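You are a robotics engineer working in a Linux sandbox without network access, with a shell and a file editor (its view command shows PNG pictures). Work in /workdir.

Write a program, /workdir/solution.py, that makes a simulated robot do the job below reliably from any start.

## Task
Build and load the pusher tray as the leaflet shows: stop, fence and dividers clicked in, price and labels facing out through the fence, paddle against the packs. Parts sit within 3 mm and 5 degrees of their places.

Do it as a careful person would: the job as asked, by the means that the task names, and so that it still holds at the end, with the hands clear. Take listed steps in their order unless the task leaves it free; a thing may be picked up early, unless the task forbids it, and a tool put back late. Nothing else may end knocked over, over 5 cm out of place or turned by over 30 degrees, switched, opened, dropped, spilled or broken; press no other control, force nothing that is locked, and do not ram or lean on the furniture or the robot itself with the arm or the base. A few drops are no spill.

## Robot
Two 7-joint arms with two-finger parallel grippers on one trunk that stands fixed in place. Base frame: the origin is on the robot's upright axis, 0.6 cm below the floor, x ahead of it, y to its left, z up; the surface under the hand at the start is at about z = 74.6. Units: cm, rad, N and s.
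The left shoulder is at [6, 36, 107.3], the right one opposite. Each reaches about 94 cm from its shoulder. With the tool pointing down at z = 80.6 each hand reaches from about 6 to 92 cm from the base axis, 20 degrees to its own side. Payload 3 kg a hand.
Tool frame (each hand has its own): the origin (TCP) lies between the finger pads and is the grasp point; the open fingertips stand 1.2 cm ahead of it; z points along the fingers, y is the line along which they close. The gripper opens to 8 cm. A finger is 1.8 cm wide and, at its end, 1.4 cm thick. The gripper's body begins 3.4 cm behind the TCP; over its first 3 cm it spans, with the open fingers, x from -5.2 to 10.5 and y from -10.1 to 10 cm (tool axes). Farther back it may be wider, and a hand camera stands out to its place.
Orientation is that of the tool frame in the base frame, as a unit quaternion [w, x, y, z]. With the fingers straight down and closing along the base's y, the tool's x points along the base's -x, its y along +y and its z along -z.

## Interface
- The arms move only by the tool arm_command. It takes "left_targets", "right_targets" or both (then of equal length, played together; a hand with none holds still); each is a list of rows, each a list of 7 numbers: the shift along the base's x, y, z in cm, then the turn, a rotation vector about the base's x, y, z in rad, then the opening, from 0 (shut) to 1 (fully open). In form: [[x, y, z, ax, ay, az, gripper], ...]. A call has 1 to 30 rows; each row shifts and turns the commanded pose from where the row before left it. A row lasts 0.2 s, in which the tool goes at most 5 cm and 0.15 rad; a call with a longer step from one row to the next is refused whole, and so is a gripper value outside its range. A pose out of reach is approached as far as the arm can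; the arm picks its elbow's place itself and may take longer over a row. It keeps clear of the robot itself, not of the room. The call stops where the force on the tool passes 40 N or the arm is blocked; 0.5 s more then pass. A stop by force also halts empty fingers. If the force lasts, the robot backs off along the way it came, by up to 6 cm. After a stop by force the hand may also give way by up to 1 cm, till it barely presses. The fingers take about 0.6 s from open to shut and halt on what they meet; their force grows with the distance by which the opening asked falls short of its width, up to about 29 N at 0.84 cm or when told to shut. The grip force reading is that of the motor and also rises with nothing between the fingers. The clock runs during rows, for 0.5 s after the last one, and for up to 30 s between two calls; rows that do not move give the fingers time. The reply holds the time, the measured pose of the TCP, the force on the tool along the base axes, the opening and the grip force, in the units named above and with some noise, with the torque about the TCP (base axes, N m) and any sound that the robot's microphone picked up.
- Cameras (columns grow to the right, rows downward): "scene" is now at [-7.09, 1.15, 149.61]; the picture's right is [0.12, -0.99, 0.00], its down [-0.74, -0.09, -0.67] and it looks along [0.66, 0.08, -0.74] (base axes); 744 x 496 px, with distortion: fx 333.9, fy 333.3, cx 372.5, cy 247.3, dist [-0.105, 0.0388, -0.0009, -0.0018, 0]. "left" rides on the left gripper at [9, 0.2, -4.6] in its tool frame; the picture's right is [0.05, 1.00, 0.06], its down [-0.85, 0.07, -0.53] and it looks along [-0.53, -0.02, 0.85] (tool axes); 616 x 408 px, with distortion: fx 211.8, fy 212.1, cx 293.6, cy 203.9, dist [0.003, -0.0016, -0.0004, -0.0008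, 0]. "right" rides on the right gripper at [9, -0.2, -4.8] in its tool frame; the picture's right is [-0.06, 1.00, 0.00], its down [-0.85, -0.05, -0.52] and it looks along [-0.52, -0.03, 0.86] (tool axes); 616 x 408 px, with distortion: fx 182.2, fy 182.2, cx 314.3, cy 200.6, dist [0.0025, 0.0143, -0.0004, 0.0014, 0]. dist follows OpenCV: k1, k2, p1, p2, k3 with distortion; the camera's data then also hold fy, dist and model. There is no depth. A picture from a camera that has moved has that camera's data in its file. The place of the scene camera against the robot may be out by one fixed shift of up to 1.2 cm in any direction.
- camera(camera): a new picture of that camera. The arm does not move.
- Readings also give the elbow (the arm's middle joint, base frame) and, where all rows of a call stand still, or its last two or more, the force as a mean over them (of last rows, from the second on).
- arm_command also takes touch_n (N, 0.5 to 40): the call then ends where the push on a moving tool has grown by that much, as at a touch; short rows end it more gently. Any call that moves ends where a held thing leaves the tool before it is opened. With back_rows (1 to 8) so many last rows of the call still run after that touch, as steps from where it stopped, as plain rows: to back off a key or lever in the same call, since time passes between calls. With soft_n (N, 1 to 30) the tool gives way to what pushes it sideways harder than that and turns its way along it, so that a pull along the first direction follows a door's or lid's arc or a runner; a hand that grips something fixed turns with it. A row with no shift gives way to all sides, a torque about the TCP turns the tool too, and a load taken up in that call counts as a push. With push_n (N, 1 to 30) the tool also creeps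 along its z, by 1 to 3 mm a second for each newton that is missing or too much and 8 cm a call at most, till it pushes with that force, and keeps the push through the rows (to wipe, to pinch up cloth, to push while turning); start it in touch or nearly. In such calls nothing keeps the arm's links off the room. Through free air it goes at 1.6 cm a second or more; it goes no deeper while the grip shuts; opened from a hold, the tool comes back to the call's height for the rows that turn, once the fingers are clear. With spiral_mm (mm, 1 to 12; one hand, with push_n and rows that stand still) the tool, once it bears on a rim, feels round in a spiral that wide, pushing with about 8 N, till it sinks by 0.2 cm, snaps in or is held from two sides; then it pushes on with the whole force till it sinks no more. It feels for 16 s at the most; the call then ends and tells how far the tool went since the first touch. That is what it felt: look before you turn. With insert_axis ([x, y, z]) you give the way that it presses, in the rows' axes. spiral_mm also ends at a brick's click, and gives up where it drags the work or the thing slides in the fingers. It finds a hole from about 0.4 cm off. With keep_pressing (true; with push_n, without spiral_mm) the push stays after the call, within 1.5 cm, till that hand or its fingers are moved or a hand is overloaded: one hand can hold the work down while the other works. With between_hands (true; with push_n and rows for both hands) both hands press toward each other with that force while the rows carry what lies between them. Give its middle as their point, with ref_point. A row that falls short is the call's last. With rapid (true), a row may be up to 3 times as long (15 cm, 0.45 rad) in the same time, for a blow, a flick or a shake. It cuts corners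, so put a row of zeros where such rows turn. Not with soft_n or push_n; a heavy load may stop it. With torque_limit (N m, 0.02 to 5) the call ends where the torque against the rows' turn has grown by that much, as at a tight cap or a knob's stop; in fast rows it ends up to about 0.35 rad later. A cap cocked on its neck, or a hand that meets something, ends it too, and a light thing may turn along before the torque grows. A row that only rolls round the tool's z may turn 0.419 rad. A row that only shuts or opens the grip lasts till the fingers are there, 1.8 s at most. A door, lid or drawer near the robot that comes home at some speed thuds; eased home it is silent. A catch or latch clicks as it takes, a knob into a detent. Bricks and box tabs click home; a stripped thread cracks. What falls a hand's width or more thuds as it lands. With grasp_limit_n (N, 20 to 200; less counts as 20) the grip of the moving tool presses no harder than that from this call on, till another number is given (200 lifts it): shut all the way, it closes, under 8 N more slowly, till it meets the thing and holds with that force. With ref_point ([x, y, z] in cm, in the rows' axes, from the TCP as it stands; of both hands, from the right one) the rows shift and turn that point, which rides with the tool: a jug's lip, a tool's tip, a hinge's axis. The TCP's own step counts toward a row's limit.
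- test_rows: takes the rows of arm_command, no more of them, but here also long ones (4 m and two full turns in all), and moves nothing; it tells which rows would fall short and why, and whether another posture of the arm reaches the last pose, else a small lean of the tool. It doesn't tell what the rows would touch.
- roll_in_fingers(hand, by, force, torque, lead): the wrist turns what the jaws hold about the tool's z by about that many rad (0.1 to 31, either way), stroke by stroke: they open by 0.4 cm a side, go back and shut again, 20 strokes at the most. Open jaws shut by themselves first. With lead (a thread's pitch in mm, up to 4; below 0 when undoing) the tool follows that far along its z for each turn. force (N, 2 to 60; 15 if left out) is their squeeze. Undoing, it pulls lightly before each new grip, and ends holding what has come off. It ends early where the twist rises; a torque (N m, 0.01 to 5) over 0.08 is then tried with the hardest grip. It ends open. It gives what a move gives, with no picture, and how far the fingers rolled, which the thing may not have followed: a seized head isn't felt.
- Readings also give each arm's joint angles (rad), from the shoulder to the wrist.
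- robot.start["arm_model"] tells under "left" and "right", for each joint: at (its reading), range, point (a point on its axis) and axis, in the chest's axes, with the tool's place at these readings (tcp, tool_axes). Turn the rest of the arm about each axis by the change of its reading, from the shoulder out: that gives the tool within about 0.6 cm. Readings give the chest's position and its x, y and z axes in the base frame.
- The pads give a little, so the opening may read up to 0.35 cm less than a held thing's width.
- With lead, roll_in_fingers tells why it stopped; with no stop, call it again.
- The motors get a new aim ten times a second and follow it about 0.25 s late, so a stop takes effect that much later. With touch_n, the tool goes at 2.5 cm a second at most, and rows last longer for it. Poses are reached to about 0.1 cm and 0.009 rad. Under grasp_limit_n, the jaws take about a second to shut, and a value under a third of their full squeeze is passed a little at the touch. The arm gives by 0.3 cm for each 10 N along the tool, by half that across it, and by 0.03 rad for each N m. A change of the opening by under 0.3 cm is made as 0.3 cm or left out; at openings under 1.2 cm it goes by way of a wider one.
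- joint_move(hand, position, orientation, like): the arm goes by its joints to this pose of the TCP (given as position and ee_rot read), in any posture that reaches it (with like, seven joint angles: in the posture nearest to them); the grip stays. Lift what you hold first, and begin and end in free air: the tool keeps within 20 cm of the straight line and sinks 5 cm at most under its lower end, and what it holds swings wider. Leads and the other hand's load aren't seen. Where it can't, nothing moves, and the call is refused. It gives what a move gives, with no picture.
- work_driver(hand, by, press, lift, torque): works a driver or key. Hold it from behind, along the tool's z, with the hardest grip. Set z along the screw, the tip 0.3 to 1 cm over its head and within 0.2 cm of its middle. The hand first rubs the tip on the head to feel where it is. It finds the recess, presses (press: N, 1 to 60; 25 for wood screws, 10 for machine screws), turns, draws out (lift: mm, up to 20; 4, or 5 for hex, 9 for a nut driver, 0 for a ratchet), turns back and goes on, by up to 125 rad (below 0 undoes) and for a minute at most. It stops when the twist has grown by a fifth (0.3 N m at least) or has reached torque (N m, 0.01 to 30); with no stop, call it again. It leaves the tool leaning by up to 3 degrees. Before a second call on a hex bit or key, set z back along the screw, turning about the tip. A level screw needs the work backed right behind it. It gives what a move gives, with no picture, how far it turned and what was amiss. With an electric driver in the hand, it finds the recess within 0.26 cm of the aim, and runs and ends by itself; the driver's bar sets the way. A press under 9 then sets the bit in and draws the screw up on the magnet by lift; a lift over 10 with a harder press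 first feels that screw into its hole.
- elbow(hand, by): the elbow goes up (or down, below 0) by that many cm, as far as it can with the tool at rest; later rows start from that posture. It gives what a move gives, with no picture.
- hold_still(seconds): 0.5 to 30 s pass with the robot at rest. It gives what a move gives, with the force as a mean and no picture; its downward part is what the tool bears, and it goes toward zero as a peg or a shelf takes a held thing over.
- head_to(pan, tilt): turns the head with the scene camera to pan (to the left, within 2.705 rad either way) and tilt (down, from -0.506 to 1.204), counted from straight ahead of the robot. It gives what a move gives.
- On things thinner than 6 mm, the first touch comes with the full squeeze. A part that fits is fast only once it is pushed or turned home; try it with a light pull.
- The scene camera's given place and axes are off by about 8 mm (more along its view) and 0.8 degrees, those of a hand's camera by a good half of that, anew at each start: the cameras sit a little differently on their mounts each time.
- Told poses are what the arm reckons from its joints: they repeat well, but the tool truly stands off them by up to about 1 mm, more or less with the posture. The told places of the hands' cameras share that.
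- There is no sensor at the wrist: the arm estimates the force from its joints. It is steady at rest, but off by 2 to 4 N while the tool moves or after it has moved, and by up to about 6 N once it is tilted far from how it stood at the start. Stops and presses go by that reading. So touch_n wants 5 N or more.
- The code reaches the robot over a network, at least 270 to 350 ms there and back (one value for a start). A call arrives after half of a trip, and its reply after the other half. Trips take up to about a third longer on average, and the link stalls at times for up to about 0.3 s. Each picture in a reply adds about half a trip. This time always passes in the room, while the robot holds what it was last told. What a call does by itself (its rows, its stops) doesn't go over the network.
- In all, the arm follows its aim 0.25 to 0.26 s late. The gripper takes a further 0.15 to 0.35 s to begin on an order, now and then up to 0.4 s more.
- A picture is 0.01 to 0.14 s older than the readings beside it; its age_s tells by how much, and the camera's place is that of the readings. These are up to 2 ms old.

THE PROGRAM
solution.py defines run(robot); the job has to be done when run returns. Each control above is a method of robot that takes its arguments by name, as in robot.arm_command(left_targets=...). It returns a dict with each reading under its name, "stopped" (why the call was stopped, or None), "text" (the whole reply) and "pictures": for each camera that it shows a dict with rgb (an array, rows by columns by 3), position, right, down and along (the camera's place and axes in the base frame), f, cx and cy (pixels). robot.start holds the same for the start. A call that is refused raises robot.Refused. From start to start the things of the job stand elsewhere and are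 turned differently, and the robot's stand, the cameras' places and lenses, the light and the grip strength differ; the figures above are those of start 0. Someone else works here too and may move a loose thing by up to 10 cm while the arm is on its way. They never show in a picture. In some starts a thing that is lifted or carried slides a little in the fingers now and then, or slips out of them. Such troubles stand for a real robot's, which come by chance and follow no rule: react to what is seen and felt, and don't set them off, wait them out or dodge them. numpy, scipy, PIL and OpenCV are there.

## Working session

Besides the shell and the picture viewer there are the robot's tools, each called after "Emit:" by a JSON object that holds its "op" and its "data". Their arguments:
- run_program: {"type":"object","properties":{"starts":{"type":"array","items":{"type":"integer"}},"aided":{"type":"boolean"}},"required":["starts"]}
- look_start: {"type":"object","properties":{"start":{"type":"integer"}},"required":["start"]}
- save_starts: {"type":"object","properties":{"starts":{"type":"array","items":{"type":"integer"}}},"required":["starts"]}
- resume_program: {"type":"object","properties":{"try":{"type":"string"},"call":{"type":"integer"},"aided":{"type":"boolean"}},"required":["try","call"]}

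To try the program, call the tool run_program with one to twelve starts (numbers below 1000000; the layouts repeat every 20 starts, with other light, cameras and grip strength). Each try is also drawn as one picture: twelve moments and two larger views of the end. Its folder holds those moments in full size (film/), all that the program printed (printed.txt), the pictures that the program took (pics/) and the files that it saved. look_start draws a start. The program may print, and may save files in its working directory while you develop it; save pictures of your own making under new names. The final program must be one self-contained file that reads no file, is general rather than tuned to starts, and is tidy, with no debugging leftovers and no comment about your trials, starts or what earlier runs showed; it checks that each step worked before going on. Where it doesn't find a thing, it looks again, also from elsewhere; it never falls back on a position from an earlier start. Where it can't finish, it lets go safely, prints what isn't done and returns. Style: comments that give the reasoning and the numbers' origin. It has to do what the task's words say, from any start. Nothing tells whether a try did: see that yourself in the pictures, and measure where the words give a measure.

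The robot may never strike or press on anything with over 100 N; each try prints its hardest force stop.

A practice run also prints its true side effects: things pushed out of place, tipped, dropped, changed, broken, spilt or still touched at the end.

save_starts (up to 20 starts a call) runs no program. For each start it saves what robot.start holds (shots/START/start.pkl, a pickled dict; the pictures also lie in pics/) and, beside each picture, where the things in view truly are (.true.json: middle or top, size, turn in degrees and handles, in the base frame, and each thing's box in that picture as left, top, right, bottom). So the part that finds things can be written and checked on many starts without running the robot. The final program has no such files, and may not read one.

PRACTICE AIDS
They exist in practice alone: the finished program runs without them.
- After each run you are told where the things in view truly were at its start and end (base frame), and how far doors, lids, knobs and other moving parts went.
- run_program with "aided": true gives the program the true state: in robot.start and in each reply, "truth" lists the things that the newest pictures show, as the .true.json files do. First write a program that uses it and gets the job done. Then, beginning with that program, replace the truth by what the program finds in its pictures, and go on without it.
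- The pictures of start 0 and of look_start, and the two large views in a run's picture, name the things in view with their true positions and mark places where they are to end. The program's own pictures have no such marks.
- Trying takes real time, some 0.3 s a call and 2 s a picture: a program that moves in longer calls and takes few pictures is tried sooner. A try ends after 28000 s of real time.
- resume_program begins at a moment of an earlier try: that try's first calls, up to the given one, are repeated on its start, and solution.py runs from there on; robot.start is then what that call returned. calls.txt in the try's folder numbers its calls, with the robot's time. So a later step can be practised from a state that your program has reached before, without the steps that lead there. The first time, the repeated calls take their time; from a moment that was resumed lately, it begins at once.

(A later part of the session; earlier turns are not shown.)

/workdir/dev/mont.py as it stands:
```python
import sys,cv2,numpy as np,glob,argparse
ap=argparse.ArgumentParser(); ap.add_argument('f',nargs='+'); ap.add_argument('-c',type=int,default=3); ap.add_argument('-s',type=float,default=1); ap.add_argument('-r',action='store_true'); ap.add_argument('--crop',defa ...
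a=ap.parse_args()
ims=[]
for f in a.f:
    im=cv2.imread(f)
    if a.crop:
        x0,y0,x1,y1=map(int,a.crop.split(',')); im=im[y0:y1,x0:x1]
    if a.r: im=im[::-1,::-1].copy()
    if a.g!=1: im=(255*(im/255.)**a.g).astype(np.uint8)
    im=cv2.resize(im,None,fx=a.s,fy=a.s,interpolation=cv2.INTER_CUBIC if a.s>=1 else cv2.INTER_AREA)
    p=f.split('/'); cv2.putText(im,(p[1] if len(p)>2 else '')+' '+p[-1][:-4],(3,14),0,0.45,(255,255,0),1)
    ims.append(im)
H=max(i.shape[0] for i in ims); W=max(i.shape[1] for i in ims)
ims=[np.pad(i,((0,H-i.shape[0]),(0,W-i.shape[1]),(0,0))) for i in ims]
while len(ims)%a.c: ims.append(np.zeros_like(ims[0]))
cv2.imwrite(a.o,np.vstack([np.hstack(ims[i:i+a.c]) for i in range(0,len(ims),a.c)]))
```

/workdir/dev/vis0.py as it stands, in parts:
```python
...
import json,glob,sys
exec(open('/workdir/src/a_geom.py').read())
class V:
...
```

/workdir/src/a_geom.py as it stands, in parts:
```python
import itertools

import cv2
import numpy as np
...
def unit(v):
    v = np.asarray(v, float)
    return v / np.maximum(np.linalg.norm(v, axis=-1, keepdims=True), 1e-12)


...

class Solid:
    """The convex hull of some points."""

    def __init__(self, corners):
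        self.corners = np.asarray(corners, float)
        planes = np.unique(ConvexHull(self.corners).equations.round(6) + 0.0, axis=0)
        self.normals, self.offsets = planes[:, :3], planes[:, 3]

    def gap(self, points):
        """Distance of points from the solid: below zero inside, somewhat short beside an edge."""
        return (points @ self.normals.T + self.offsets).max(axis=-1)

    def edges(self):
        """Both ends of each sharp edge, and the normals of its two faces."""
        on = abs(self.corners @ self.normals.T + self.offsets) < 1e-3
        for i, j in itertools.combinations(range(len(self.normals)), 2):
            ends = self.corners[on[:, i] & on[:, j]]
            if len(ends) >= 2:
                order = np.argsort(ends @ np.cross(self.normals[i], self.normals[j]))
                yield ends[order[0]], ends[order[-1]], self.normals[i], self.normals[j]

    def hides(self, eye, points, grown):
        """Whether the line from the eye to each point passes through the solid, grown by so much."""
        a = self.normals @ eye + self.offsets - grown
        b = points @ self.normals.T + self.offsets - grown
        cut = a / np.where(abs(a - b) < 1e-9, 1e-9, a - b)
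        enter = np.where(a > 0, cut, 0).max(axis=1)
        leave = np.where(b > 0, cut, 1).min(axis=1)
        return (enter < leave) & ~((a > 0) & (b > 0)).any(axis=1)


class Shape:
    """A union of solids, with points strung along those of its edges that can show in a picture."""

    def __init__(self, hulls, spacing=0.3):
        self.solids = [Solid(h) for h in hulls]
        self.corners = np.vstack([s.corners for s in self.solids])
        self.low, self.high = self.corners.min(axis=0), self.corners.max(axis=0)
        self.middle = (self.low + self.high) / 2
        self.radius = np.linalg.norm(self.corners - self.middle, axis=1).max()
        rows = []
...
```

View /workdir/start0/pics/000_scene.png

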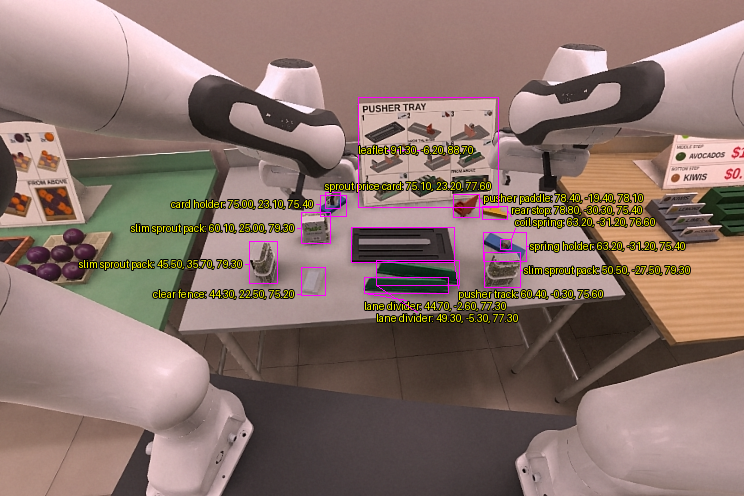

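```bash
cd /workdir && head -40 all_truth.txt && cat dev/e4.py && cat shots/1/pics/000_scene.true.json | head -60; ls shots/1 shots/1/pics runs/003_start1/pics runs/004_start1/pics runs/005_start1/pics
```

```text
--- 0 [48.18, 20.25, 101.37] [57.21, -26.91, 103.89] [0.122, 0.838] [('scene', (496, 744), 333.9), ('right', (408, 616), 182.2), ('left', (408, 616), 211.8)]
   pusher track [60.4, -0.3, 75.6] [29.5, 13.0, 1.9] -83.0 0 [74.6, 76.5] 
   pusher paddle [78.4, -19.4, 78.1] [4.9, 7.1, 7.1] 46.0 0 [74.6, 81.7] 
   coil spring [63.2, -31.2, 76.6] [2.6, 2.5, 2.0] 59.0 90 [75.3, 77.8] 
   sprout price card [75.1, 23.2, 77.6] [5.9, 0.2, 5.3] -34.0 3 [75.0, 80.3] 
   slim sprout pack [50.5, -27.5, 79.3] [8.3, 4.5, 9.3] 103.0 0 [74.6, 83.9] 
   slim sprout pack [60.1, 25.0, 79.3] [8.3, 4.5, 9.3] -77.0 0 [74.6, 83.9] 
   slim sprout pack [45.5, 35.7, 79.3] [8.3, 4.5, 9.3] -173.0 0 [74.6, 83.9] 
   rear stop [78.8, -30.3, 75.4] [1.6, 7.9, 3.3] -10.0 90 [74.6, 76.2] 
   clear fence [44.3, 22.5, 75.2] [1.2, 7.9, 4.3] -92.0 90 [74.6, 75.8] 
   lane divider [44.7, -2.6, 77.3] [22.6, 1.2, 5.3] -85.0 0 [74.6, 79.9] 
   lane divider [49.3, -5.3, 77.3] [22.6, 1.2, 5.3] -93.0 0 [74.6, 79.9] 
   spring holder [63.2, -31.2, 75.4] [11.8, 4.3, 1.6] -121.0 0 [74.6, 76.2] 
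   card holder [75.0, 23.1, 75.4] [8.8, 3.9, 1.6] -34.0 0 [74.6, 76.2] 
   leaflet [91.3, -6.2, 88.7] [44.5, 20.4, 28.1] -76.0 0 [74.6, 102.7] 
--- 1 [57.23, 30.56, 101.13] [60.66, -28.0, 98.01] [0.127, 0.986] [('scene', (496, 744), 403.0), ('right', (408, 616), 195.9), ('left', (408, 616), 229.8)]
   pusher track [44.3, -5.5, 74.1] [29.2, 12.9, 1.9] -81.0 0 [73.2, 75.1] 
   pusher paddle [63.8, -25.8, 76.7] [4.9, 7.0, 7.0] -41.0 0 [73.1, 80.2] 
   coil spring [41.6, -30.0, 75.1] [2.5, 2.5, 2.0] 99.0 90 [73.8, 76.4] 
   sprout price card [44.5, 21.4, 76.2] [5.8, 0.2, 5.3] -74.0 3 [73.5, 78.8] 
   slim sprout pack [56.7, 20.3, 77.8] [8.3, 4.5, 9.3] 26.0 0 [73.1, 82.4] 
   slim sprout pack [27.0, -22.2, 77.8] [8.3, 4.5, 9.3] -92.0 0 [73.1, 82.4] 
   slim sprout pack [54.1, 33.5, 77.8] [8.3, 4.5, 9.3] -99.0 0 [73.1, 82.4] 
   rear stop [52.4, -30.6, 73.9] [1.6, 7.8, 3.3] 73.0 90 [73.1, 74.7] 
   clear fence [38.5, 20.0, 73.7] [1.2, 7.8, 4.3] 10.0 90 [73.1, 74.3] 
   lane divider [27.5, -4.1, 75.8] [22.4, 1.2, 5.3] -95.0 0 [73.1, 78.4] 
   lane divider [32.4, -12.5, 75.8] [22.4, 1.2, 5.3] -88.0 0 [73.1, 78.4] 
   spring holder [41.6, -30.0, 73.9] [11.7, 4.3, 1.6] -81.0 0 [73.1, 74.7] 
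   card holder [44.4, 21.3, 73.9] [8.8, 3.9, 1.6] -74.0 0 [73.1, 74.7] 
   leaflet [74.7, 6.3, 85.7] [39.8, 18.3, 25.1] -97.0 0 [73.1, 98.3] 
--- 2 [65.52, 11.62, 100.66] [51.93, -46.13, 102.8] [-0.072, 0.883] [('scene', (496, 744), 309.8), ('right', (408, 616), 215.3), ('left', (408, 616), 223.4)]
   pusher track [55.9, -15.9, 74.5] [29.4, 12.9, 1.9] -109.0 0 [73.5, 75.4] 
   pusher paddle [74.0, 26.7, 77.0] [4.9, 7.1, 7.1] -111.0 0 [73.5, 80.6] 
   coil spring [48.8, -38.5, 75.5] [2.5, 2.5, 2.0] 89.0 90 [74.2, 76.7] 
   sprout price card [58.8, -38.3, 76.6] [5.9, 0.2, 5.3] 76.0 3 [73.9, 79.2] 
   slim sprout pack [71.8, 5.0, 78.2] [8.3, 4.5, 9.3] 64.0 0 [73.5, 82.8] 
   slim sprout pack [54.7, 7.2, 78.2] [8.3, 4.5, 9.3] -51.0 0 [73.5, 82.8] 
   slim sprout pack [34.6, -30.9, 78.2] [8.3, 4.5, 9.3] 78.0 0 [73.5, 82.8] 
   rear stop [64.3, -46.1, 74.3] [1.6, 7.8, 3.3] 111.0 90 [73.5, 75.1] 
   clear fence [44.5, 6.9, 74.1] [1.2, 7.8, 4.3] -59.0 90 [73.5, 74.7] 
def run(robot):
    b=Bot(robot)
    z=73.13; s=.975
    aim={h:b.pose(h) for h in('left','right')}
    def go(h,p=None,R=None,g=None,step=4.5,still=0,tag='',**kw):
        p=aim[h][0] if p is None else np.array(p,float); R=aim[h][1] if R is None else R
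        rows=b.rows(h,p,R,g,step,frm=aim[h]); rows+=[[0]*6+[b.grip[h]]]*still
        for i in range(0,len(rows),30):
            r=robot.arm_command(**{h+'_targets':rows[i:i+30]},**kw); b.note(r)
            if r['stopped']: break
        p1,R1=b.pose(h); aim[h]=(p1,R1) if r['stopped'] else (p,R)
        ex={k:v for k,v in r.items() if k not in robot.start and 'joints allow' not in k}
        print(tag,h[0],r['time'],'err',(p1-p).round(2),np.degrees(Rot.from_matrix(R1@R.T).as_rotvec()).round(1),'F',r[h+'_wrist_force'],'w',r[h+'_width'],r[h+'_grip_force'],r['stopped'] or '',ex or '')
        return r
    def fr(x,y,yaw): return lambda a,c,d,up=0: np.array([x,y,z+up])+Rz(yaw)@np.array([a,c,d])*s
    def Rt(yaw,lean=0): return Rz(yaw)@Rv([0,-lean,0])@DOWN   # lean>0: camera goes down
    ty=-1.411; T=fr(44.337,-5.507,ty); P=fr(63.825,-25.795,-.715)
    h='right'
    y0=-.715+np.pi/2; y1=ty+np.pi/2
    go(h,P(-2.3,0,6.6,6),Rt(y0),g=.35,tag='above'); 
    for i in range(2): go(h,tag='settle')
    go(h,P(-2.3,0,6.6),step=2,tag='down'); go(h,g=0,tag='shut'); b.cam(h)
    go(h,P(-2.3,0,6.6,5),step=2,tag='lift')
    go(h,T(8.8,0,7.8,4),Rt(y1),tag='over'); go(h,T(8.8,0,7.8,.3),step=2); b.cam(h)
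    go(h,T(8.8,0,7.8,-.3),step=.1,touch_n=5,tag='touch'); go(h,tag='settle')
    go(h,T(8.8,0,7.8,.02),tag='ease')
    for x in (7,5,3,1.2): go(h,T(x,0,7.8,.02),step=.4,touch_n=8,tag='slide')
    b.cam(h)
    go(h,g=.35); go(h,T(1.2,0,7.8,5)); b.cam(h)
    S=fr(41.606,-29.981,-1.409)
    go(h,S(0,0,3,7),Rt(-1.409+np.pi),g=.5); go(h,S(0,0,1.6,1.4),step=2,tag='spring'); go(h,g=0,tag='shut'); go(h,S(0,0,3,7),step=2); b.cam(h)
    go(h,T(1.2+2.3+.85,0,4.8,4),Rt(ty+np.pi,.2)); go(h,T(1.2+2.3+.85+.2,0,4.8,1.5),step=1); b.cam(h)
    go(h,T(1.2+2.3+.85+.2,0,4.8,-.4),step=.2,touch_n=5,tag='seat'); go(h,g=.4); go(h,T(4.6,0,4.8,7),step=2); b.cam(h)
    K=fr(52.362,-30.641,1.275); y0=1.275
    go(h,K(1.05,0,0,9),Rt(y0,-rad(48)),g=.7); go(h,K(1.05,0,0,1.6),step=1.5,tag='stop'); b.cam(h); go(h,g=0,tag='shut'); go(h,K(1,0,0,9),step=2); b.cam(h)
    # TCP lies 0.82 above the middle plane, 2.75 from the foot
    go(h,T(11.8+.84,0,2.75+1.2,6),Rt(ty+np.pi,rad(42))); go(h,T(11.8+.84,0,2.75+1.2,.5),step=1.5); b.cam(h); b.cam('scene')
    go(h,T(11.8+.84,0,2.75+.6,-.3),step=.1,touch_n=8,tag='in'); b.cam(h)
    go(h,g=.7); go(h,T(13,0,4,8),step=2); go(h,T(11.8,0,4,3),Rt(ty+np.pi),g=0); b.cam(h)
    go(h,T(11.8,0,4,0.8),step=.2,touch_n=5,tag='touch')
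    for i in range(6): go(h,aim[h][0]-[0,0,.15],tag='press')
    go(h,T(11.8,0,4,10),g=1,step=2); b.cam(h)
    go(h,[45,-35,98])
    h='left'; Dv=fr(27.472,-4.078,-1.665)
    go(h,Dv(0,0,5,12),Rt(-1.665),g=.3); go(h,Dv(0,0,5.1),step=2); go(h,g=0,tag='shut'); go(h,Dv(0,0,5,10),step=2); b.cam(h)
    go(h,T(-1.2,-5.4,5,10),Rt(ty)); go(h,T(-1.2,-5.4,6.3,.4),step=2); b.cam(h)
    go(h,T(-1.2,-5.4,5.7,-.3),step=.1,touch_n=5,tag='in')
    for i in range(6): go(h,aim[h][0]-[0,0,.15],tag='press')
    go(h,g=.3); go(h,T(-1.2,-5.4,6.3,12)); b.cam(h)
    Pk=fr(54.1,33.5,rad(-99))
    go(h,Pk(0,0,9,8),Rt(rad(-99)),g=1); go(h,Pk(0,0,8.6),step=2); go(h,g=0,grasp_limit_n=20,tag='shut'); b.cam(h); go(h,Pk(0,0,8.6,2),step=1); b.cam(h)
    go(h,Pk(0,0,8.6),step=1); go(h,g=1); go(h,Pk(0,0,7),step=1); go(h,g=0,tag='shut low'); go(h,g=0,grasp_limit_n=200,tag='hard');  go(h,g=1); go(h,Pk(0,0,9,8))
{"time_s": 0.0, "things": [{"name": "pusher track", "centre": [44.3, -5.5, 74.1], "size": [29.2, 12.9, 1.9], "yaw": -81.0, "tilt": 0, "foot_top_z": [73.2, 75.1], "box": [385, 223, 522, 277]}, {"name": "pusher paddle", "centre": [63.8, -25.8, 76.7], "size": [4.9, 7.0, 7.0], "yaw": -41.0, "tilt": 0, "foot_top_z": [73.1, 80.2], "box": [518, 172, 549, 206]}, {"name": "coil spring", "centre": [41.6, -30.0, 75.1], "size": [2.5, 2.5, 2.0], "yaw": 99.0, "tilt": 90, "foot_top_z": [73.8, 76.4], "box": [557, 261, 571, 274]}, {"name": "sprout price card", "centre": [44.5, 21.4, 76.2], "size": [5.8, 0.2, 5.3], "yaw": -74.0, "tilt": 3, "foot_top_z": [73.5, 78.8], "box": [316, 221, 346, 237]}, {"name": "slim sprout pack", "centre": [56.7, 20.3, 77.8], "size": [8.3, 4.5, 9.3], "yaw": 26.0, "tilt": 0, "foot_top_z": [73.1, 82.4], "box": [334, 162, 360, 210]}, {"name": "slim sprout pack", "centre": [27.0, -22.2, 77.8],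 "size": [8.3, 4.5, 9.3], "yaw": -92.0, "tilt": 0, "foot_top_z": [73.1, 82.4], "box": [511, 301, 562, 340]}, {"name": "slim sprout pack", "centre": [54.1, 33.5, 77.8], "size": [8.3, 4.5, 9.3], "yaw": -99.0, "tilt": 0, "foot_top_z": [73.1, 82.4], "box": [267, 169, 307, 209]}, {"name": "rear stop", "centre": [52.4, -30.6, 73.9], "size": [1.6, 7.8, 3.3], "yaw": 73.0, "tilt": 90, "foot_top_z": [73.1, 74.7], "box": [550, 219, 570, 248]}, {"name": "clear fence", "centre": [38.5, 20.0, 73.7], "size": [1.2, 7.8, 4.3], "yaw": 10.0, "tilt": 90, "foot_top_z": [73.1, 74.3], "box": [314, 249, 352, 270]}, {"name": "lane divider", "centre": [27.5, -4.1, 75.8], "size": [22.4, 1.2, 5.3], "yaw": -95.0, "tilt": 0, "foot_top_z": [73.1, 78.4], "box": [385, 298, 496, 332]}, {"name": "lane divider", "centre": [32.4, -12.5, 75.8], "size": [22.4, 1.2, 5.3], "yaw": -88.0, "tilt": 0, "foot_top_z": [73.1, 78.4], "box": [428, 285, 536, 308]}, {"name": "spring holder", "centre": [41.6, -30.0, 73.9], "size": [11.7, 4.3, 1.6], "yaw": -81.0, "tilt": 0, "foot_top_z": [73.1, 74.7], "box": [533, 260, 591, 282]}, {"name": "card holder", "centre": [44.4, 21.3, 73.9], "size": [8.8, 3.9, 1.6], "yaw": -74.0, "tilt": 0, "foot_top_z": [73.1, 74.7], "box": [313, 226, 353, 248]}, {"name": "leaflet", "centre": [74.7, 6.3, 85.7], "size": [39.8, 18.3, 25.1], "yaw": -97.0, "tilt": 0, "foot_top_z": [73.1, 98.3], "box": [330, 47, 510, 191]}]}runs/003_start1/pics:
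000_left.json
000_left.png
000_right.json
000_right.png
000_scene.json
000_scene.png
003_left.json
003_left.png
006_left.json
006_left.png
008_left.json
008_left.png
011_left.json
011_left.png
013_left.json
013_left.png
015_left.json
015_left.png
018_left.json
018_left.png
020_left.json
020_left.png
023_left.json
023_left.png
025_left.json
025_left.png
029_left.json
029_left.png
031_left.json
031_left.png
033_left.json
033_left.png
036_left.json
036_left.png
038_left.json
038_left.png
040_left.json
040_left.png
043_left.json
043_left.png
045_left.json
045_left.png
048_left.json
048_left.png
052_left.json
052_left.png
054_left.json
054_left.png
057_left.json
057_left.png
059_left.json
059_left.png
062_left.json
062_left.png
064_left.json
064_left.png
067_left.json
067_left.png
071_right.json
071_right.png
073_right.json
073_right.png
076_right.json
076_right.png
078_right.json
078_right.png
081_right.json
081_right.png
083_right.json
083_right.png
086_right.json
086_right.png
090_right.json
090_right.png
092_right.json
092_right.png
095_right.json
095_right.png
097_right.json
097_right.png
100_right.json
100_right.png
103_right.json
103_right.png
106_right.json
106_right.png

runs/004_start1/pics:
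000_left.json
000_left.png
000_right.json
000_right.png
000_scene.json
000_scene.png
003_left.json
003_left.png
006_left.json
006_left.png
008_left.json
008_left.png
012_left.json
012_left.png
014_left.json
014_left.png
018_left.json
018_left.png
020_left.json
020_left.png
023_left.json
023_left.png
027_left.json
027_left.png
029_left.json
029_left.png
033_left.json
033_left.png
037_left.json
037_left.png
039_left.json
039_left.png
042_left.json
042_left.png
044_left.json
044_left.png
048_left.json
048_left.png
050_left.json
050_left.png
053_left.json
053_left.png
055_left.json
055_left.png
059_left.json
059_left.png
062_left.json
062_left.png
064_left.json
064_left.png
070_left.json
070_left.png
072_left.json
072_left.png
074_left.json
074_left.png
075_right.json
075_right.png
078_left.json
078_left.png
079_right.json
079_right.png
081_left.json
081_left.png
082_right.json
082_right.png
085_left.json
085_left.png
087_left.json
087_left.png
090_left.json
090_left.png
092_left.json
092_left.png
095_scene.json
095_scene.png

runs/005_start1/pics:
000_left.json
000_left.png
000_right.json
000_right.png
000_scene.json
000_scene.png
007_right.json
007_right.png
012_right.json
012_right.png
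022_right.json
022_right.png
026_right.json
026_right.png
032_right.json
032_right.png
036_right.json
036_right.png
041_right.json
041_right.png
045_right.json
045_right.png
048_right.json
048_right.png
052_right.json
052_right.png
053_scene.json
053_scene.png
055_right.json
055_right.png
060_right.json
060_right.png
071_right.json
071_right.png
079_left.json
079_left.png
083_left.json
083_left.png
095_left.json
095_left.png
100_left.json
100_left.png
102_left.json
102_left.png

shots/1:
pics
start.pkl

shots/1/pics:
000_left.json
000_left.png
000_left.true.json
000_right.json
000_right.png
000_right.true.json
000_scene.json
000_scene.png
000_scene.true.json
```

```bash
cd /workdir && python dev/mont.py runs/003_start1/pics/{003,006,008,011,013,015,018,020,023,025,029,031}_left.png -r -c 3 -g 0.8 -o tmp/m.png && python dev/mont.py runs/003_start1/pics/{033,036,038,040,043,045}_left.png runs/003_start1/pics/{071,076,081,086,092,097}_right.png -r -c 3 -g 0.8 -o tmp/m2.png
```

```text
(no output)
```

View /workdir/tmp/m.png

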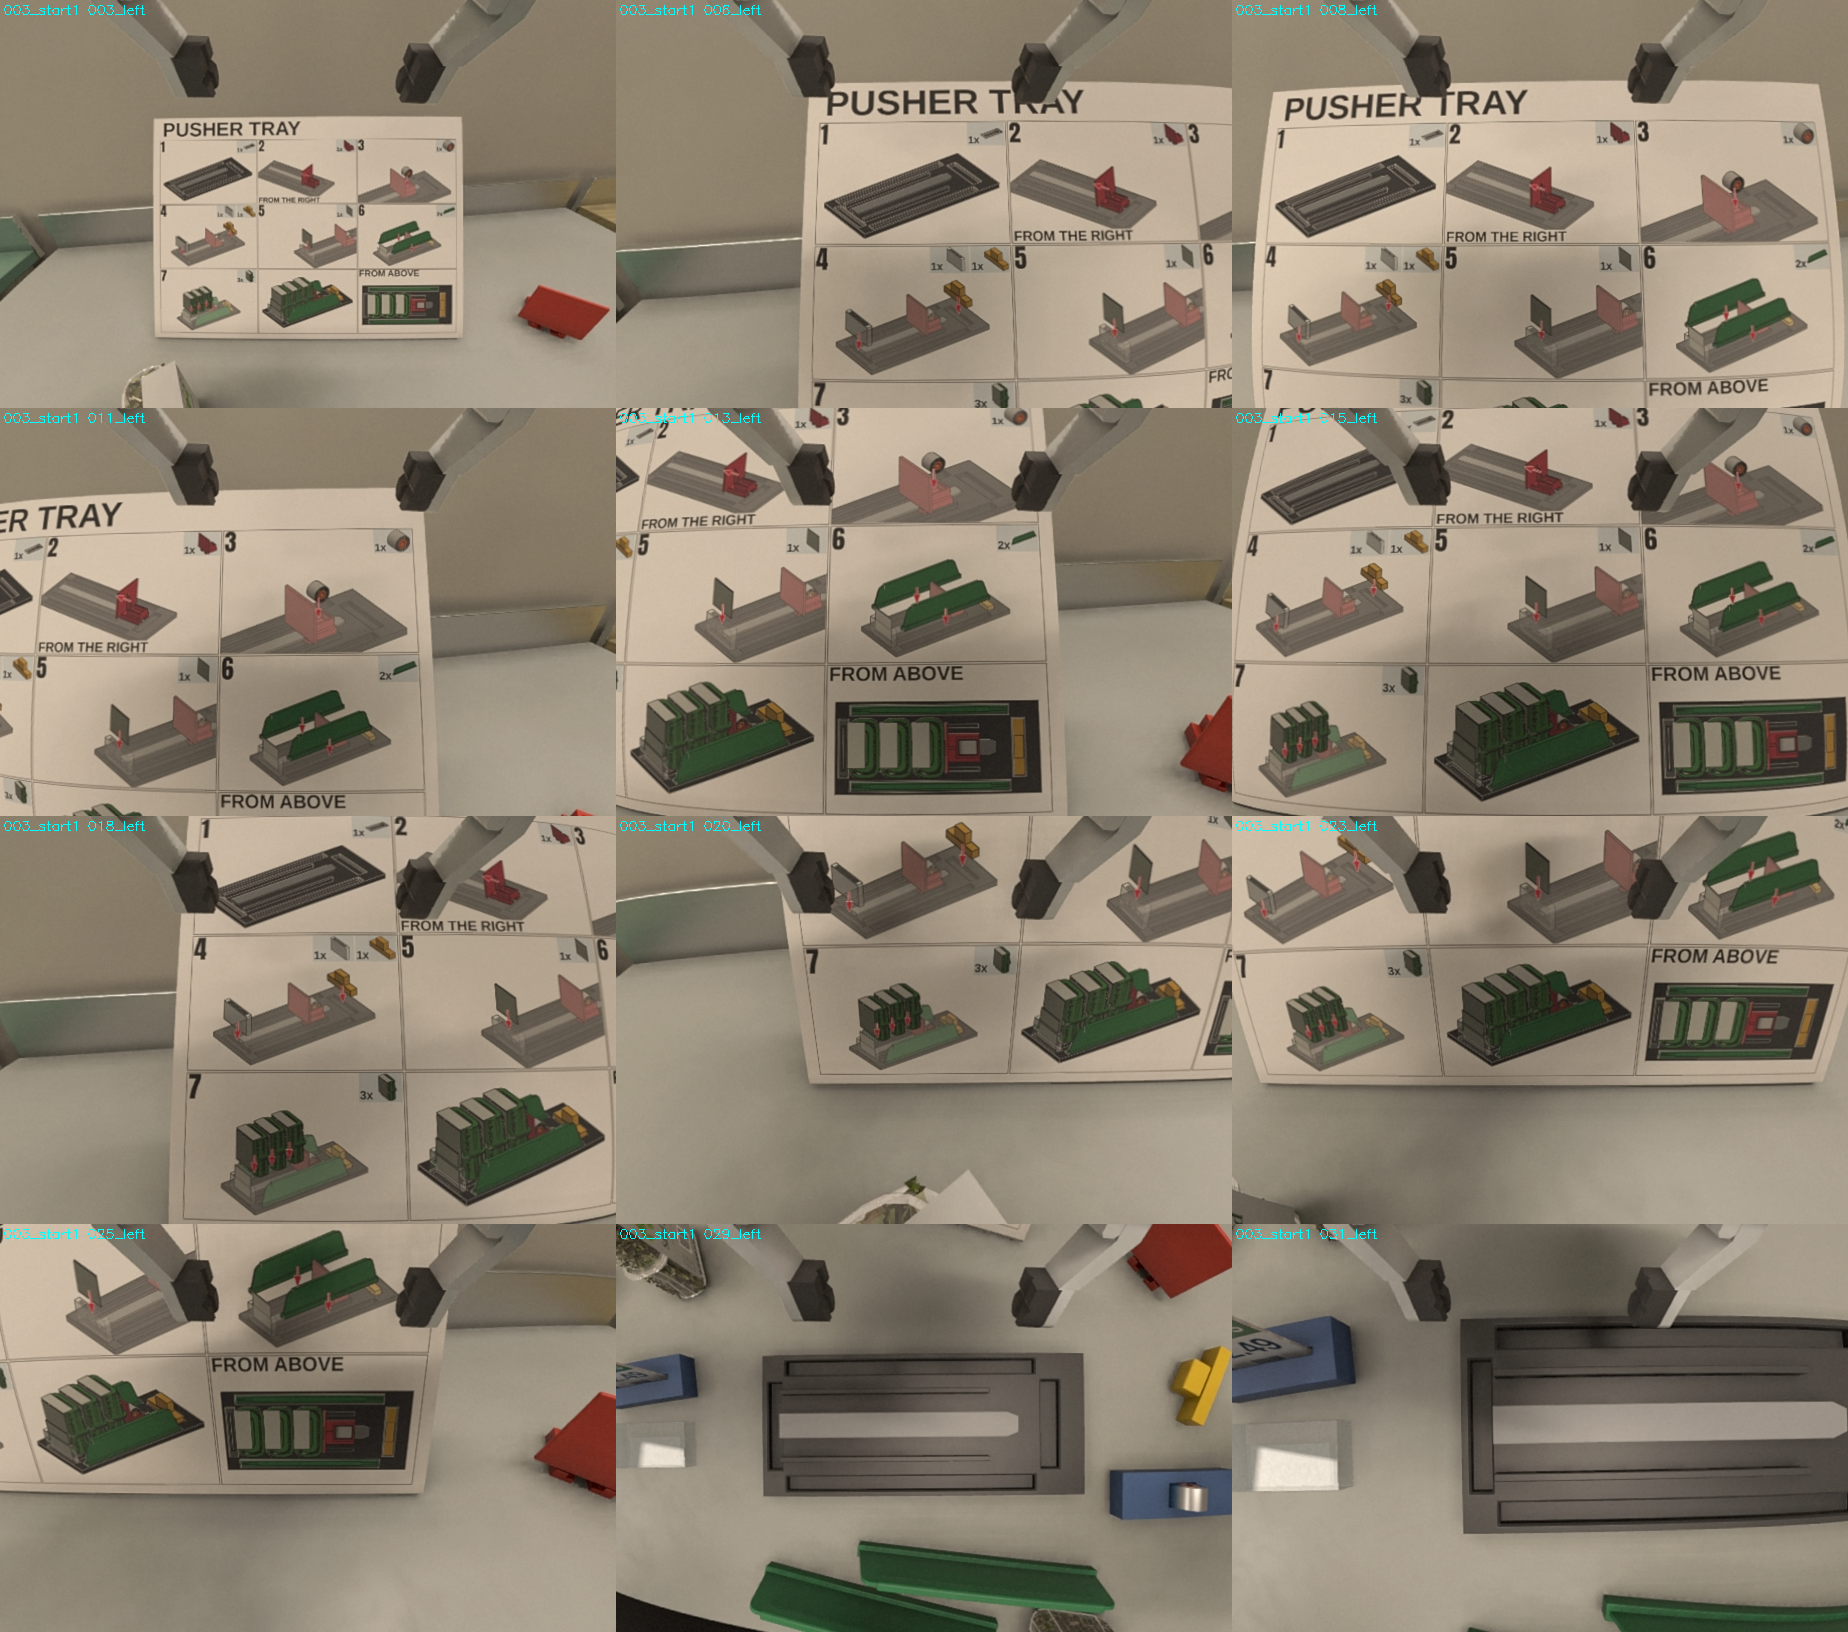

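View /workdir/tmp/m2.png

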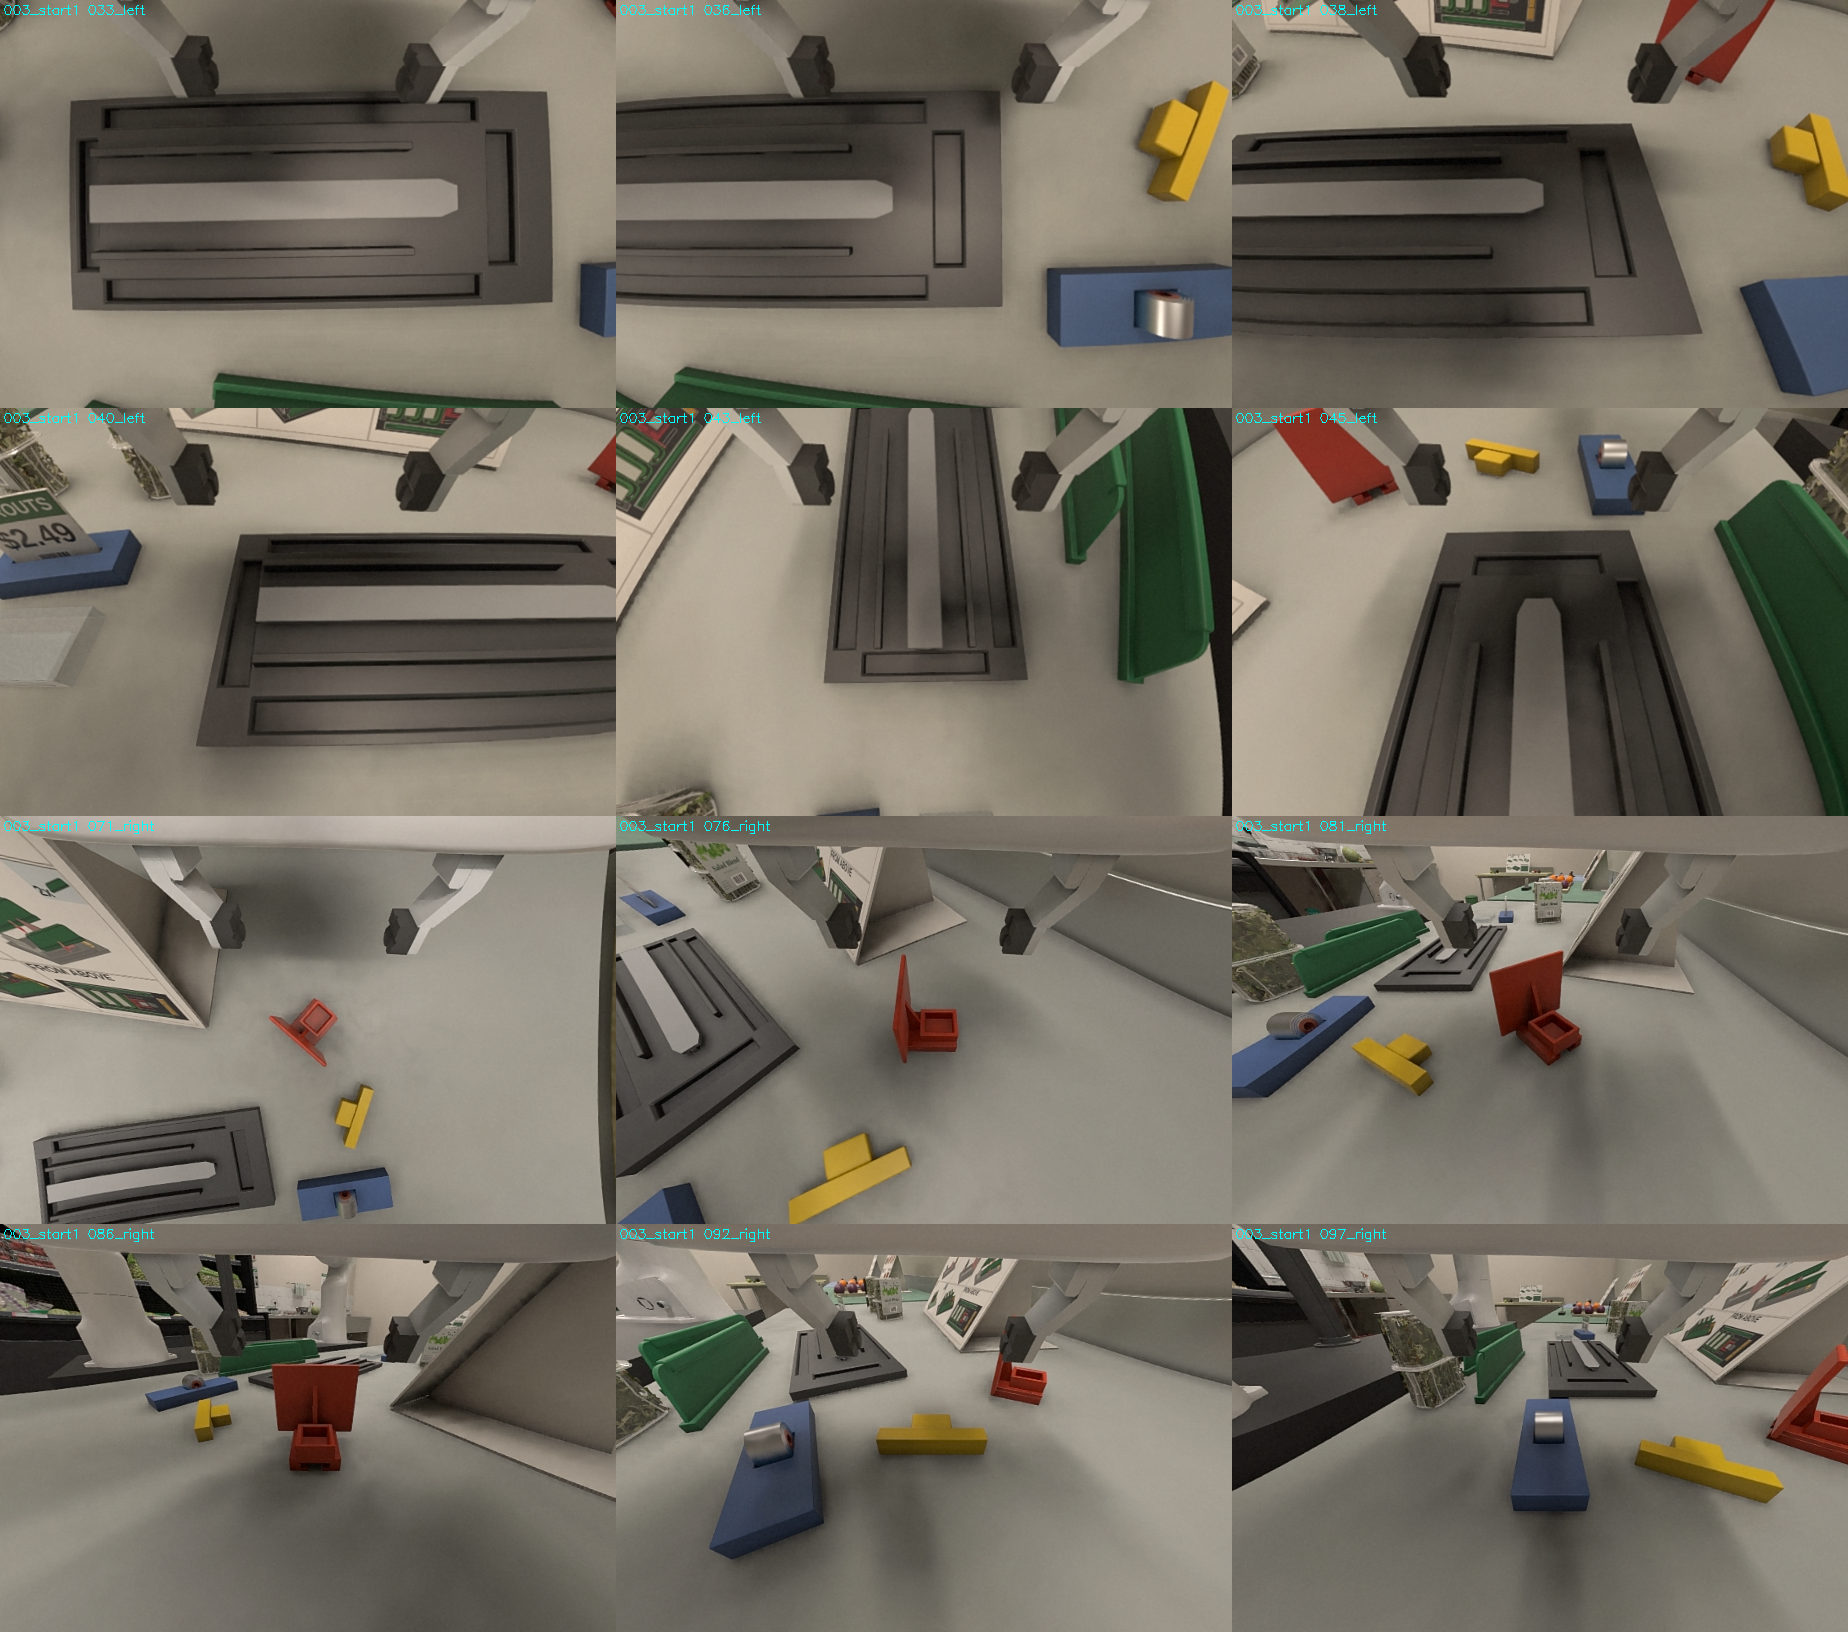

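```bash
cd /workdir && python -c "
import pickle
d=pickle.load(open('shots/1/start.pkl','rb'))
print(d.keys())
import pprint
for h in ('left','right'): print(h,d['arm_model'][h])
print({k:v for k,v in d['pictures']['left'].items() if k!='rgb'})
print(d['text'][:1500])
"; grep -E "^---|track|leaflet" all_truth.txt | awk '{printf "%s", $0; if (NR%3==0) print ""}' | sed -E 's/\[\(.scene.*\)\]//; s/ +/ /g' | cut -c1-230
```

```text
dict_keys(['stopped', 'text', 'time', 'left_position', 'left_ee_rot', 'left_wrist_force', 'left_ft_torque', 'left_width', 'left_grip_force', 'left_joint angles', 'left_elbow', 'right_position', 'right_ee_rot', 'right_wrist_force', 'right_ft_torque', 'right_width', 'right_grip_force', 'right_joint angles', 'right_elbow', 'chest position', 'chest axes', 'head pan, tilt', 'pictures', 'arm_model'])
left {'at': [0.06824, -0.02496, 0.03718, 2.26282, 0.00087, 0.90426, 0.10472], 'range': [[-2.86234, 2.86234], [-1.72788, 1.72788], [-2.86234, 2.86234], [0.10472, 3.03687], [-2.86234, 2.86234], [-0.57596, 3.12414], [-3.64774, 2.07694]], 'point': [[6.0, 36.0, 0.0], [6.0, 36.0, 0.0], [5.21, 36.05, 31.59], [13.41, 35.19, 31.8], [48.49, 31.5, 14.52], [48.49, 31.5, 14.52], [57.24, 30.58, 3.82]], 'axis': [[0.0, 0.0, -1.0], [0.0681, 0.9977, 0.0], [0.0249, -0.0017, -0.9997], [0.1051, 0.9945, 0.0009], [-0.7814, 0.082, 0.6186], [0.1046, 0.9945, 0.0002], [0.0005, -0.0003, 1.0]], 'slides': [False, False, False, False, False, False, False], 'tcp': [57.24, 30.58, -6.18], 'tool_axes': [[-1.0, 0.0001, 0.0005], [0.0001, 1.0, 0.0003], [-0.0005, 0.0003, -1.0]]}
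right {'at': [0.09687, 0.12235, 0.04957, 2.16421, -0.0075, 0.85434, 0.15132], 'range': [[-2.86234, 2.86234], [-1.72788, 1.72788], [-2.86234, 2.86234], [0.10472, 3.03687], [-2.86234, 2.86234], [-0.57596, 3.12414], [-3.64774, 2.07694]], 'point': [[6.0, -36.0, 0.0], [6.0, -36.0, 0.0], [9.84, -35.63, 31.36], [17.94, -34.43, 30.36], [51.95, -29.31, 11.39], [51.95, -29.31, 11.39], [60.65, -27.98, 0.7]], 'axis': [[0.0, 0.0, 1.0], [-0.0968, 0.9953, 0.0], [0.1214, 0.0118, 0.9925], [-0.1456, 0.9893, 0.0061], [0.746, 0.1138, -0.6561], [-0.1506, 0.9886, 0.0003], [0.0008, 0.0005, -1.0]], 'slides': [False, False, False, False, False, False, False], 'tcp': [60.66, -27.97, -9.3], 'tool_axes': [[-1.0, 0.0001, -0.0008], [0.0001, 1.0, 0.0005], [0.0008, 0.0005, -1.0]]}
{'position': array([ 48.12,  30.89, 105.84]), 'right': array([ 0.0014,  0.9991, -0.0427]), 'down': array([0.8556, 0.0209, 0.5171]), 'along': array([ 0.5175, -0.0373, -0.8548]), 'f': 229.8, 'cx': 309.6, 'cy': 203.4, 'fy': 229.3, 'dist': array([-0.0181, -0.0068, -0.0011, -0.0018,  0.    ]), 'model': 'radial', 'age_s': 0.048}
time: 0.0
left_position: [57.23, 30.56, 101.13]
left_ee_rot: [0.0, 0.0, 1.0, 0.0]
left_wrist_force: [0.0, 0.0, 0.0]
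left_ft_torque: [0.0, 0.0, 0.0]
left_width: 8.0
left_grip_force: 0.1
left_joint angles: [0.068, -0.024, 0.037, 2.262, 0.002, 0.904, 0.105]
left_elbow: [13.4, 35.21, 139.1]
right_position: [60.66, -28.0, 98.01]
right_ee_rot: [0.0, 0.0, 1.0, 0.0]
right_wrist_force: [0.0, 0.0, 0.0]
right_ft_torque: [0.0, 0.0, 0.0]
right_width: 8.0
right_grip_force: 0.0
right_joint angles: [0.098, 0.122, 0.049, 2.164, -0.007, 0.853, 0.152]
right_elbow: [17.9, -34.4, 137.71]
chest position: [0.0, -0.0, 107.29]
chest axes: [[1.0, 0.0, 0.0], [0.0, 1.0, 0.0], [0.0, 0.0, 1.0]]
head pan, tilt: [0.127, 0.986]
--- 0 [48.18, 20.25, 101.37] [57.21, -26.91, 103.89] [0.122, 0.838] pusher track [60.4, -0.3, 75.6] [29.5, 13.0, 1.9] -83.0 0 [74.6, 76.5] leaflet [91.3, -6.2, 88.7] [44.5, 20.4, 28.1] -76.0 0 [74.6, 102.7] 
--- 1 [57.23, 30.56, 101.13] [60.66, -28.0, 98.01] [0.127, 0.986] pusher track [44.3, -5.5, 74.1] [29.2, 12.9, 1.9] -81.0 0 [73.2, 75.1] leaflet [74.7, 6.3, 85.7] [39.8, 18.3, 25.1] -97.0 0 [73.1, 98.3] 
--- 2 [65.52, 11.62, 100.66] [51.93, -46.13, 102.8] [-0.072, 0.883] pusher track [55.9, -15.9, 74.5] [29.4, 12.9, 1.9] -109.0 0 [73.5, 75.4] leaflet [84.7, -22.9, 87.6] [44.4, 20.4, 28.1] -96.0 0 [73.5, 101.6] 
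--- 3 [58.12, 22.87, 106.72] [51.13, -24.23, 99.39] [0.019, 0.803] 
 pusher track [57.0, -1.7, 75.8] [32.2, 14.2, 2.1] -113.0 0 [74.7, 76.8] leaflet [81.3, -9.0, 88.6] [44.0, 20.2, 27.8] -92.0 0 [74.7, 102.5] --- 5 [61.77, 31.42, 107.14] [48.44, -23.14, 108.05] [-0.094, 0.864] 
 pusher track [66.4, -9.7, 74.3] [30.5, 13.4, 2.0] -75.0 0 [73.3, 75.3] --- 6 [59.71, 33.68, 104.56] [58.19, -20.41, 98.49] [0.084, 0.922] pusher track [56.0, 1.2, 75.1] [32.0, 14.1, 2.1] -81.0 0 [74.1, 76.1] 
 leaflet [81.0, 5.5, 87.1] [41.4, 19.0, 26.1] -93.0 0 [74.0, 100.2] --- 7 [50.94, 15.05, 100.48] [54.94, -26.93, 100.7] [-0.005, 0.935] pusher track [48.0, -9.2, 74.1] [30.9, 13.6, 2.0] -93.0 0 [73.1, 75.1] 
 leaflet [71.5, -5.4, 85.5] [39.3, 18.0, 24.8] -92.0 0 [73.1, 98.0] --- 8 [46.93, 21.33, 103.35] [56.74, -17.49, 105.73] [-0.042, 0.916] pusher track [51.4, 3.5, 74.0] [28.1, 12.3, 1.8] -93.0 0 [73.1, 74.9] 
 leaflet [82.3, -3.4, 86.7] [43.3, 19.9, 27.4] -98.0 0 [73.1, 100.4] --- 9 [59.25, 19.86, 104.51] [54.0, -24.05, 103.68] [0.049, 0.89] pusher track [55.8, 5.5, 74.5] [31.8, 14.0, 2.1] 80.0 0 [73.4, 75.5] 
 leaflet [78.6, -7.2, 87.0] [42.9, 19.7, 27.1] -100.0 0 [73.4, 100.5] --- 10 [49.81, 20.15, 100.89] [51.31, -23.3, 103.9] [0.045, 0.819] pusher track [64.5, 7.7, 75.4] [28.6, 12.6, 1.9] -86.0 0 [74.5, 76.3] 
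--- 11 [53.8, 27.84, 105.01] [51.75, -18.15, 99.91] [-0.033, 0.869] pusher track [64.2, -1.2, 74.5] [31.2, 13.7, 2.0] -101.0 0 [73.5, 75.5] leaflet [88.0, -14.5, 85.9] [39.2, 18.0, 24.8] -111.0 0 [73.5, 98.2] 
--- 12 [58.78, 4.15, 101.49] [45.18, -45.75, 100.58] [-0.3, 0.892] pusher track [54.5, -18.4, 75.7] [29.6, 13.0, 1.9] -91.0 0 [74.7, 76.6] leaflet [80.3, -23.8, 88.9] [44.8, 20.6, 28.3] -101.0 0 [74.7, 103.0] 
--- 13 [51.39, -7.78, 101.51] [37.54, -43.44, 99.86] [-0.052, 0.911] pusher track [51.9, -7.4, 74.9] [28.3, 12.4, 1.8] -71.0 0 [74.0, 75.8] leaflet [80.5, -16.0, 86.7] [40.2, 18.4, 25.4] -102.0 0 [74.0, 99.4] 
--- 14 [56.9, 20.1, 103.82] [55.35, -25.48, 105.46] [0.017, 0.852] pusher track [60.6, 3.8, 75.7] [31.2, 13.7, 2.0] -94.0 0 [74.7, 76.7] leaflet [87.1, -13.2, 88.2] [42.9, 19.7, 27.1] -103.0 0 [74.7, 101.8] 
--- 15 [53.64, 28.99, 102.2] [64.04, -22.14, 101.78] [0.065, 0.925] pusher track [52.3, 8.5, 75.1] [31.9, 14.0, 2.1] -82.0 0 [74.1, 76.2] leaflet [75.6, 4.1, 88.2] [44.7, 20.5, 28.2] -84.0 0 [74.1, 102.3] 
--- 16 [60.5, 15.48, 105.48] [58.59, -32.3, 99.2] [0.01, 0.852] pusher track [62.3, -0.7, 75.8] [29.8, 13.1, 1.9] -62.0 0 [74.9, 76.8] leaflet [85.4, 8.1, 88.6] [43.3, 19.9, 27.4] -76.0 0 [74.9, 102.3] 
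--- 17 [53.25, 10.01, 99.5] [55.62, -28.67, 99.13] [-0.166, 0.796] pusher track [73.2, -13.0, 75.1] [28.7, 12.6, 1.9] 76.0 0 [74.1, 76.0] leaflet [96.7, -19.0, 88.3] [44.9, 20.6, 28.4] -104.0 0 [74.1, 102.5] 
--- 18 [63.54, 12.88, 100.59] [56.94, -33.14, 102.79] [-0.082, 0.784] pusher track [76.4, -10.8, 75.7] [30.1, 13.3, 2.0] 79.0 0 [74.7, 76.7] leaflet [94.7, -24.3, 87.2] [39.4, 18.1, 24.9] -109.0 0 [74.7, 99.6] 
--- 19 [51.97, 9.65, 105.28] [42.92, -29.67, 107.12] [-0.202, 0.887] pusher track [62.3, -7.4, 75.0] [31.6, 13.9, 2.1] -84.0 0 [74.0, 76.0] 
```

```bash
cd /workdir && python - <<'EOF'
import re
s=open('src/a_geom.py').read()
s=s.replace('''import itertools

import cv2''','''import copy
import itertools

import cv2''')
i=s.index('class Solid:')
s=s[:i]+'''class Solid:
    """The convex hull of some points."""

    def __init__(self, corners):
        self.corners = np.asarray(corners, float)
        self.low, self.high = self.corners.min(axis=0), self.corners.max(axis=0)
        hull = ConvexHull(self.corners)
        planes = np.unique(hull.equations.round(6) + 0.0, axis=0)
        self.normals, self.offsets, self.volume = planes[:, :3], planes[:, 3], hull.volume

    def gap(self, points):
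        """Distance of points from the solid, below zero inside; exact for a box, else never too long."""
        faces = (points @ self.normals.T + self.offsets).max(axis=-1)
        bounds = np.linalg.norm(points - np.clip(points, self.low, self.high), axis=-1)
        return np.where(bounds > 0, np.maximum(faces, bounds), faces)

    def edges(self):
        """Both ends of each sharp edge, and the normals of its two faces."""
        on = abs(self.corners @ self.normals.T + self.offsets) < 1e-3
        for i, j in itertools.combinations(range(len(self.normals)), 2):
            ends = self.corners[on[:, i] & on[:, j]]
            if len(ends) >= 2:
                order = np.argsort(ends @ np.cross(self.normals[i], self.normals[j]))
                yield ends[order[0]], ends[order[-1]], self.normals[i], self.normals[j]

    def hides(self, eye, points, grown):
        """Whether the line from the eye to each point passes through the solid, grown by so much."""
        a = self.normals @ eye + self.offsets - grown
        b = points @ self.normals.T + self.offsets - grown
        cut = a / np.where(abs(a - b) < 1e-9, 1e-9, a - b)
        enter = np.where(a > 0, cut, 0).max(axis=1)
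        leave = np.where(b > 0, cut, 1).min(axis=1)
        return (enter < leave) & ~((a > 0) & (b > 0)).any(axis=1)


class Shape:
    """A union of solids, with points strung along those of its edges that can show in a picture."""

    def __init__(self, hulls, spacing):
        self.set_solids(hulls)
        rows = []
        ring = (np.arange(24) + 0.37) * np.pi / 12
        for number, (a, b, n1, n2) in enumerate(e for s in self.solids for e in s.edges()):
            count = int(np.linalg.norm(b - a) / spacing)
            along = unit(b - a)
            around = 0.02 * (np.outer(np.cos(ring), n1) + np.outer(np.sin(ring), np.cross(along, n1)))
            points = a + np.outer((np.arange(count) + 0.5) / max(count, 1), b - a)
            # Where two solids meet flush, half or all of a small ring round the edge is inside
            # the union, and there is no edge to be seen.
            inside = (self.gap(points[:, None] + around) < 0).sum(axis=1)
            rows += [np.r_[p, along, n1, n2, number] for p in points[~np.isin(inside, (12, 24))]]
        rows = np.array(rows)
        self.points, self.along = rows[:, 0:3], rows[:, 3:6]
        self.faces, self.edge = rows[:, 6:12].reshape(-1, 2, 3), rows[:, 12].astype(int)

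    def set_solids(self, hulls):
        self.solids = [Solid(h) for h in hulls]
        self.corners = np.vstack([s.corners for s in self.solids])
        self.low, self.high = self.corners.min(axis=0), self.corners.max(axis=0)
        self.middle = (self.low + self.high) / 2
        self.radius = np.linalg.norm(self.corners - self.middle, axis=1).max()

    def scaled(self, scale):
        shape = copy.copy(self)
        shape.set_solids([s.corners * scale for s in self.solids])
        shape.points = self.points * scale
        return shape

    def gap(self, points):
        return np.min([s.gap(points) for s in self.solids], axis=0)

    def hides(self, eye, points, grown):
        return np.any([s.hides(eye, points, grown) for s in self.solids], axis=0)
'''
open('src/a_geom.py','w').write(s)
EOF
python dev/mont.py runs/003_start1/pics/{048,052,054,057,059,062,064,067}_left.png runs/004_start1/pics/{003,006,008,012}_left.png -r -c 3 -g 0.8 -o tmp/m.png
```

```text
(no output)
```

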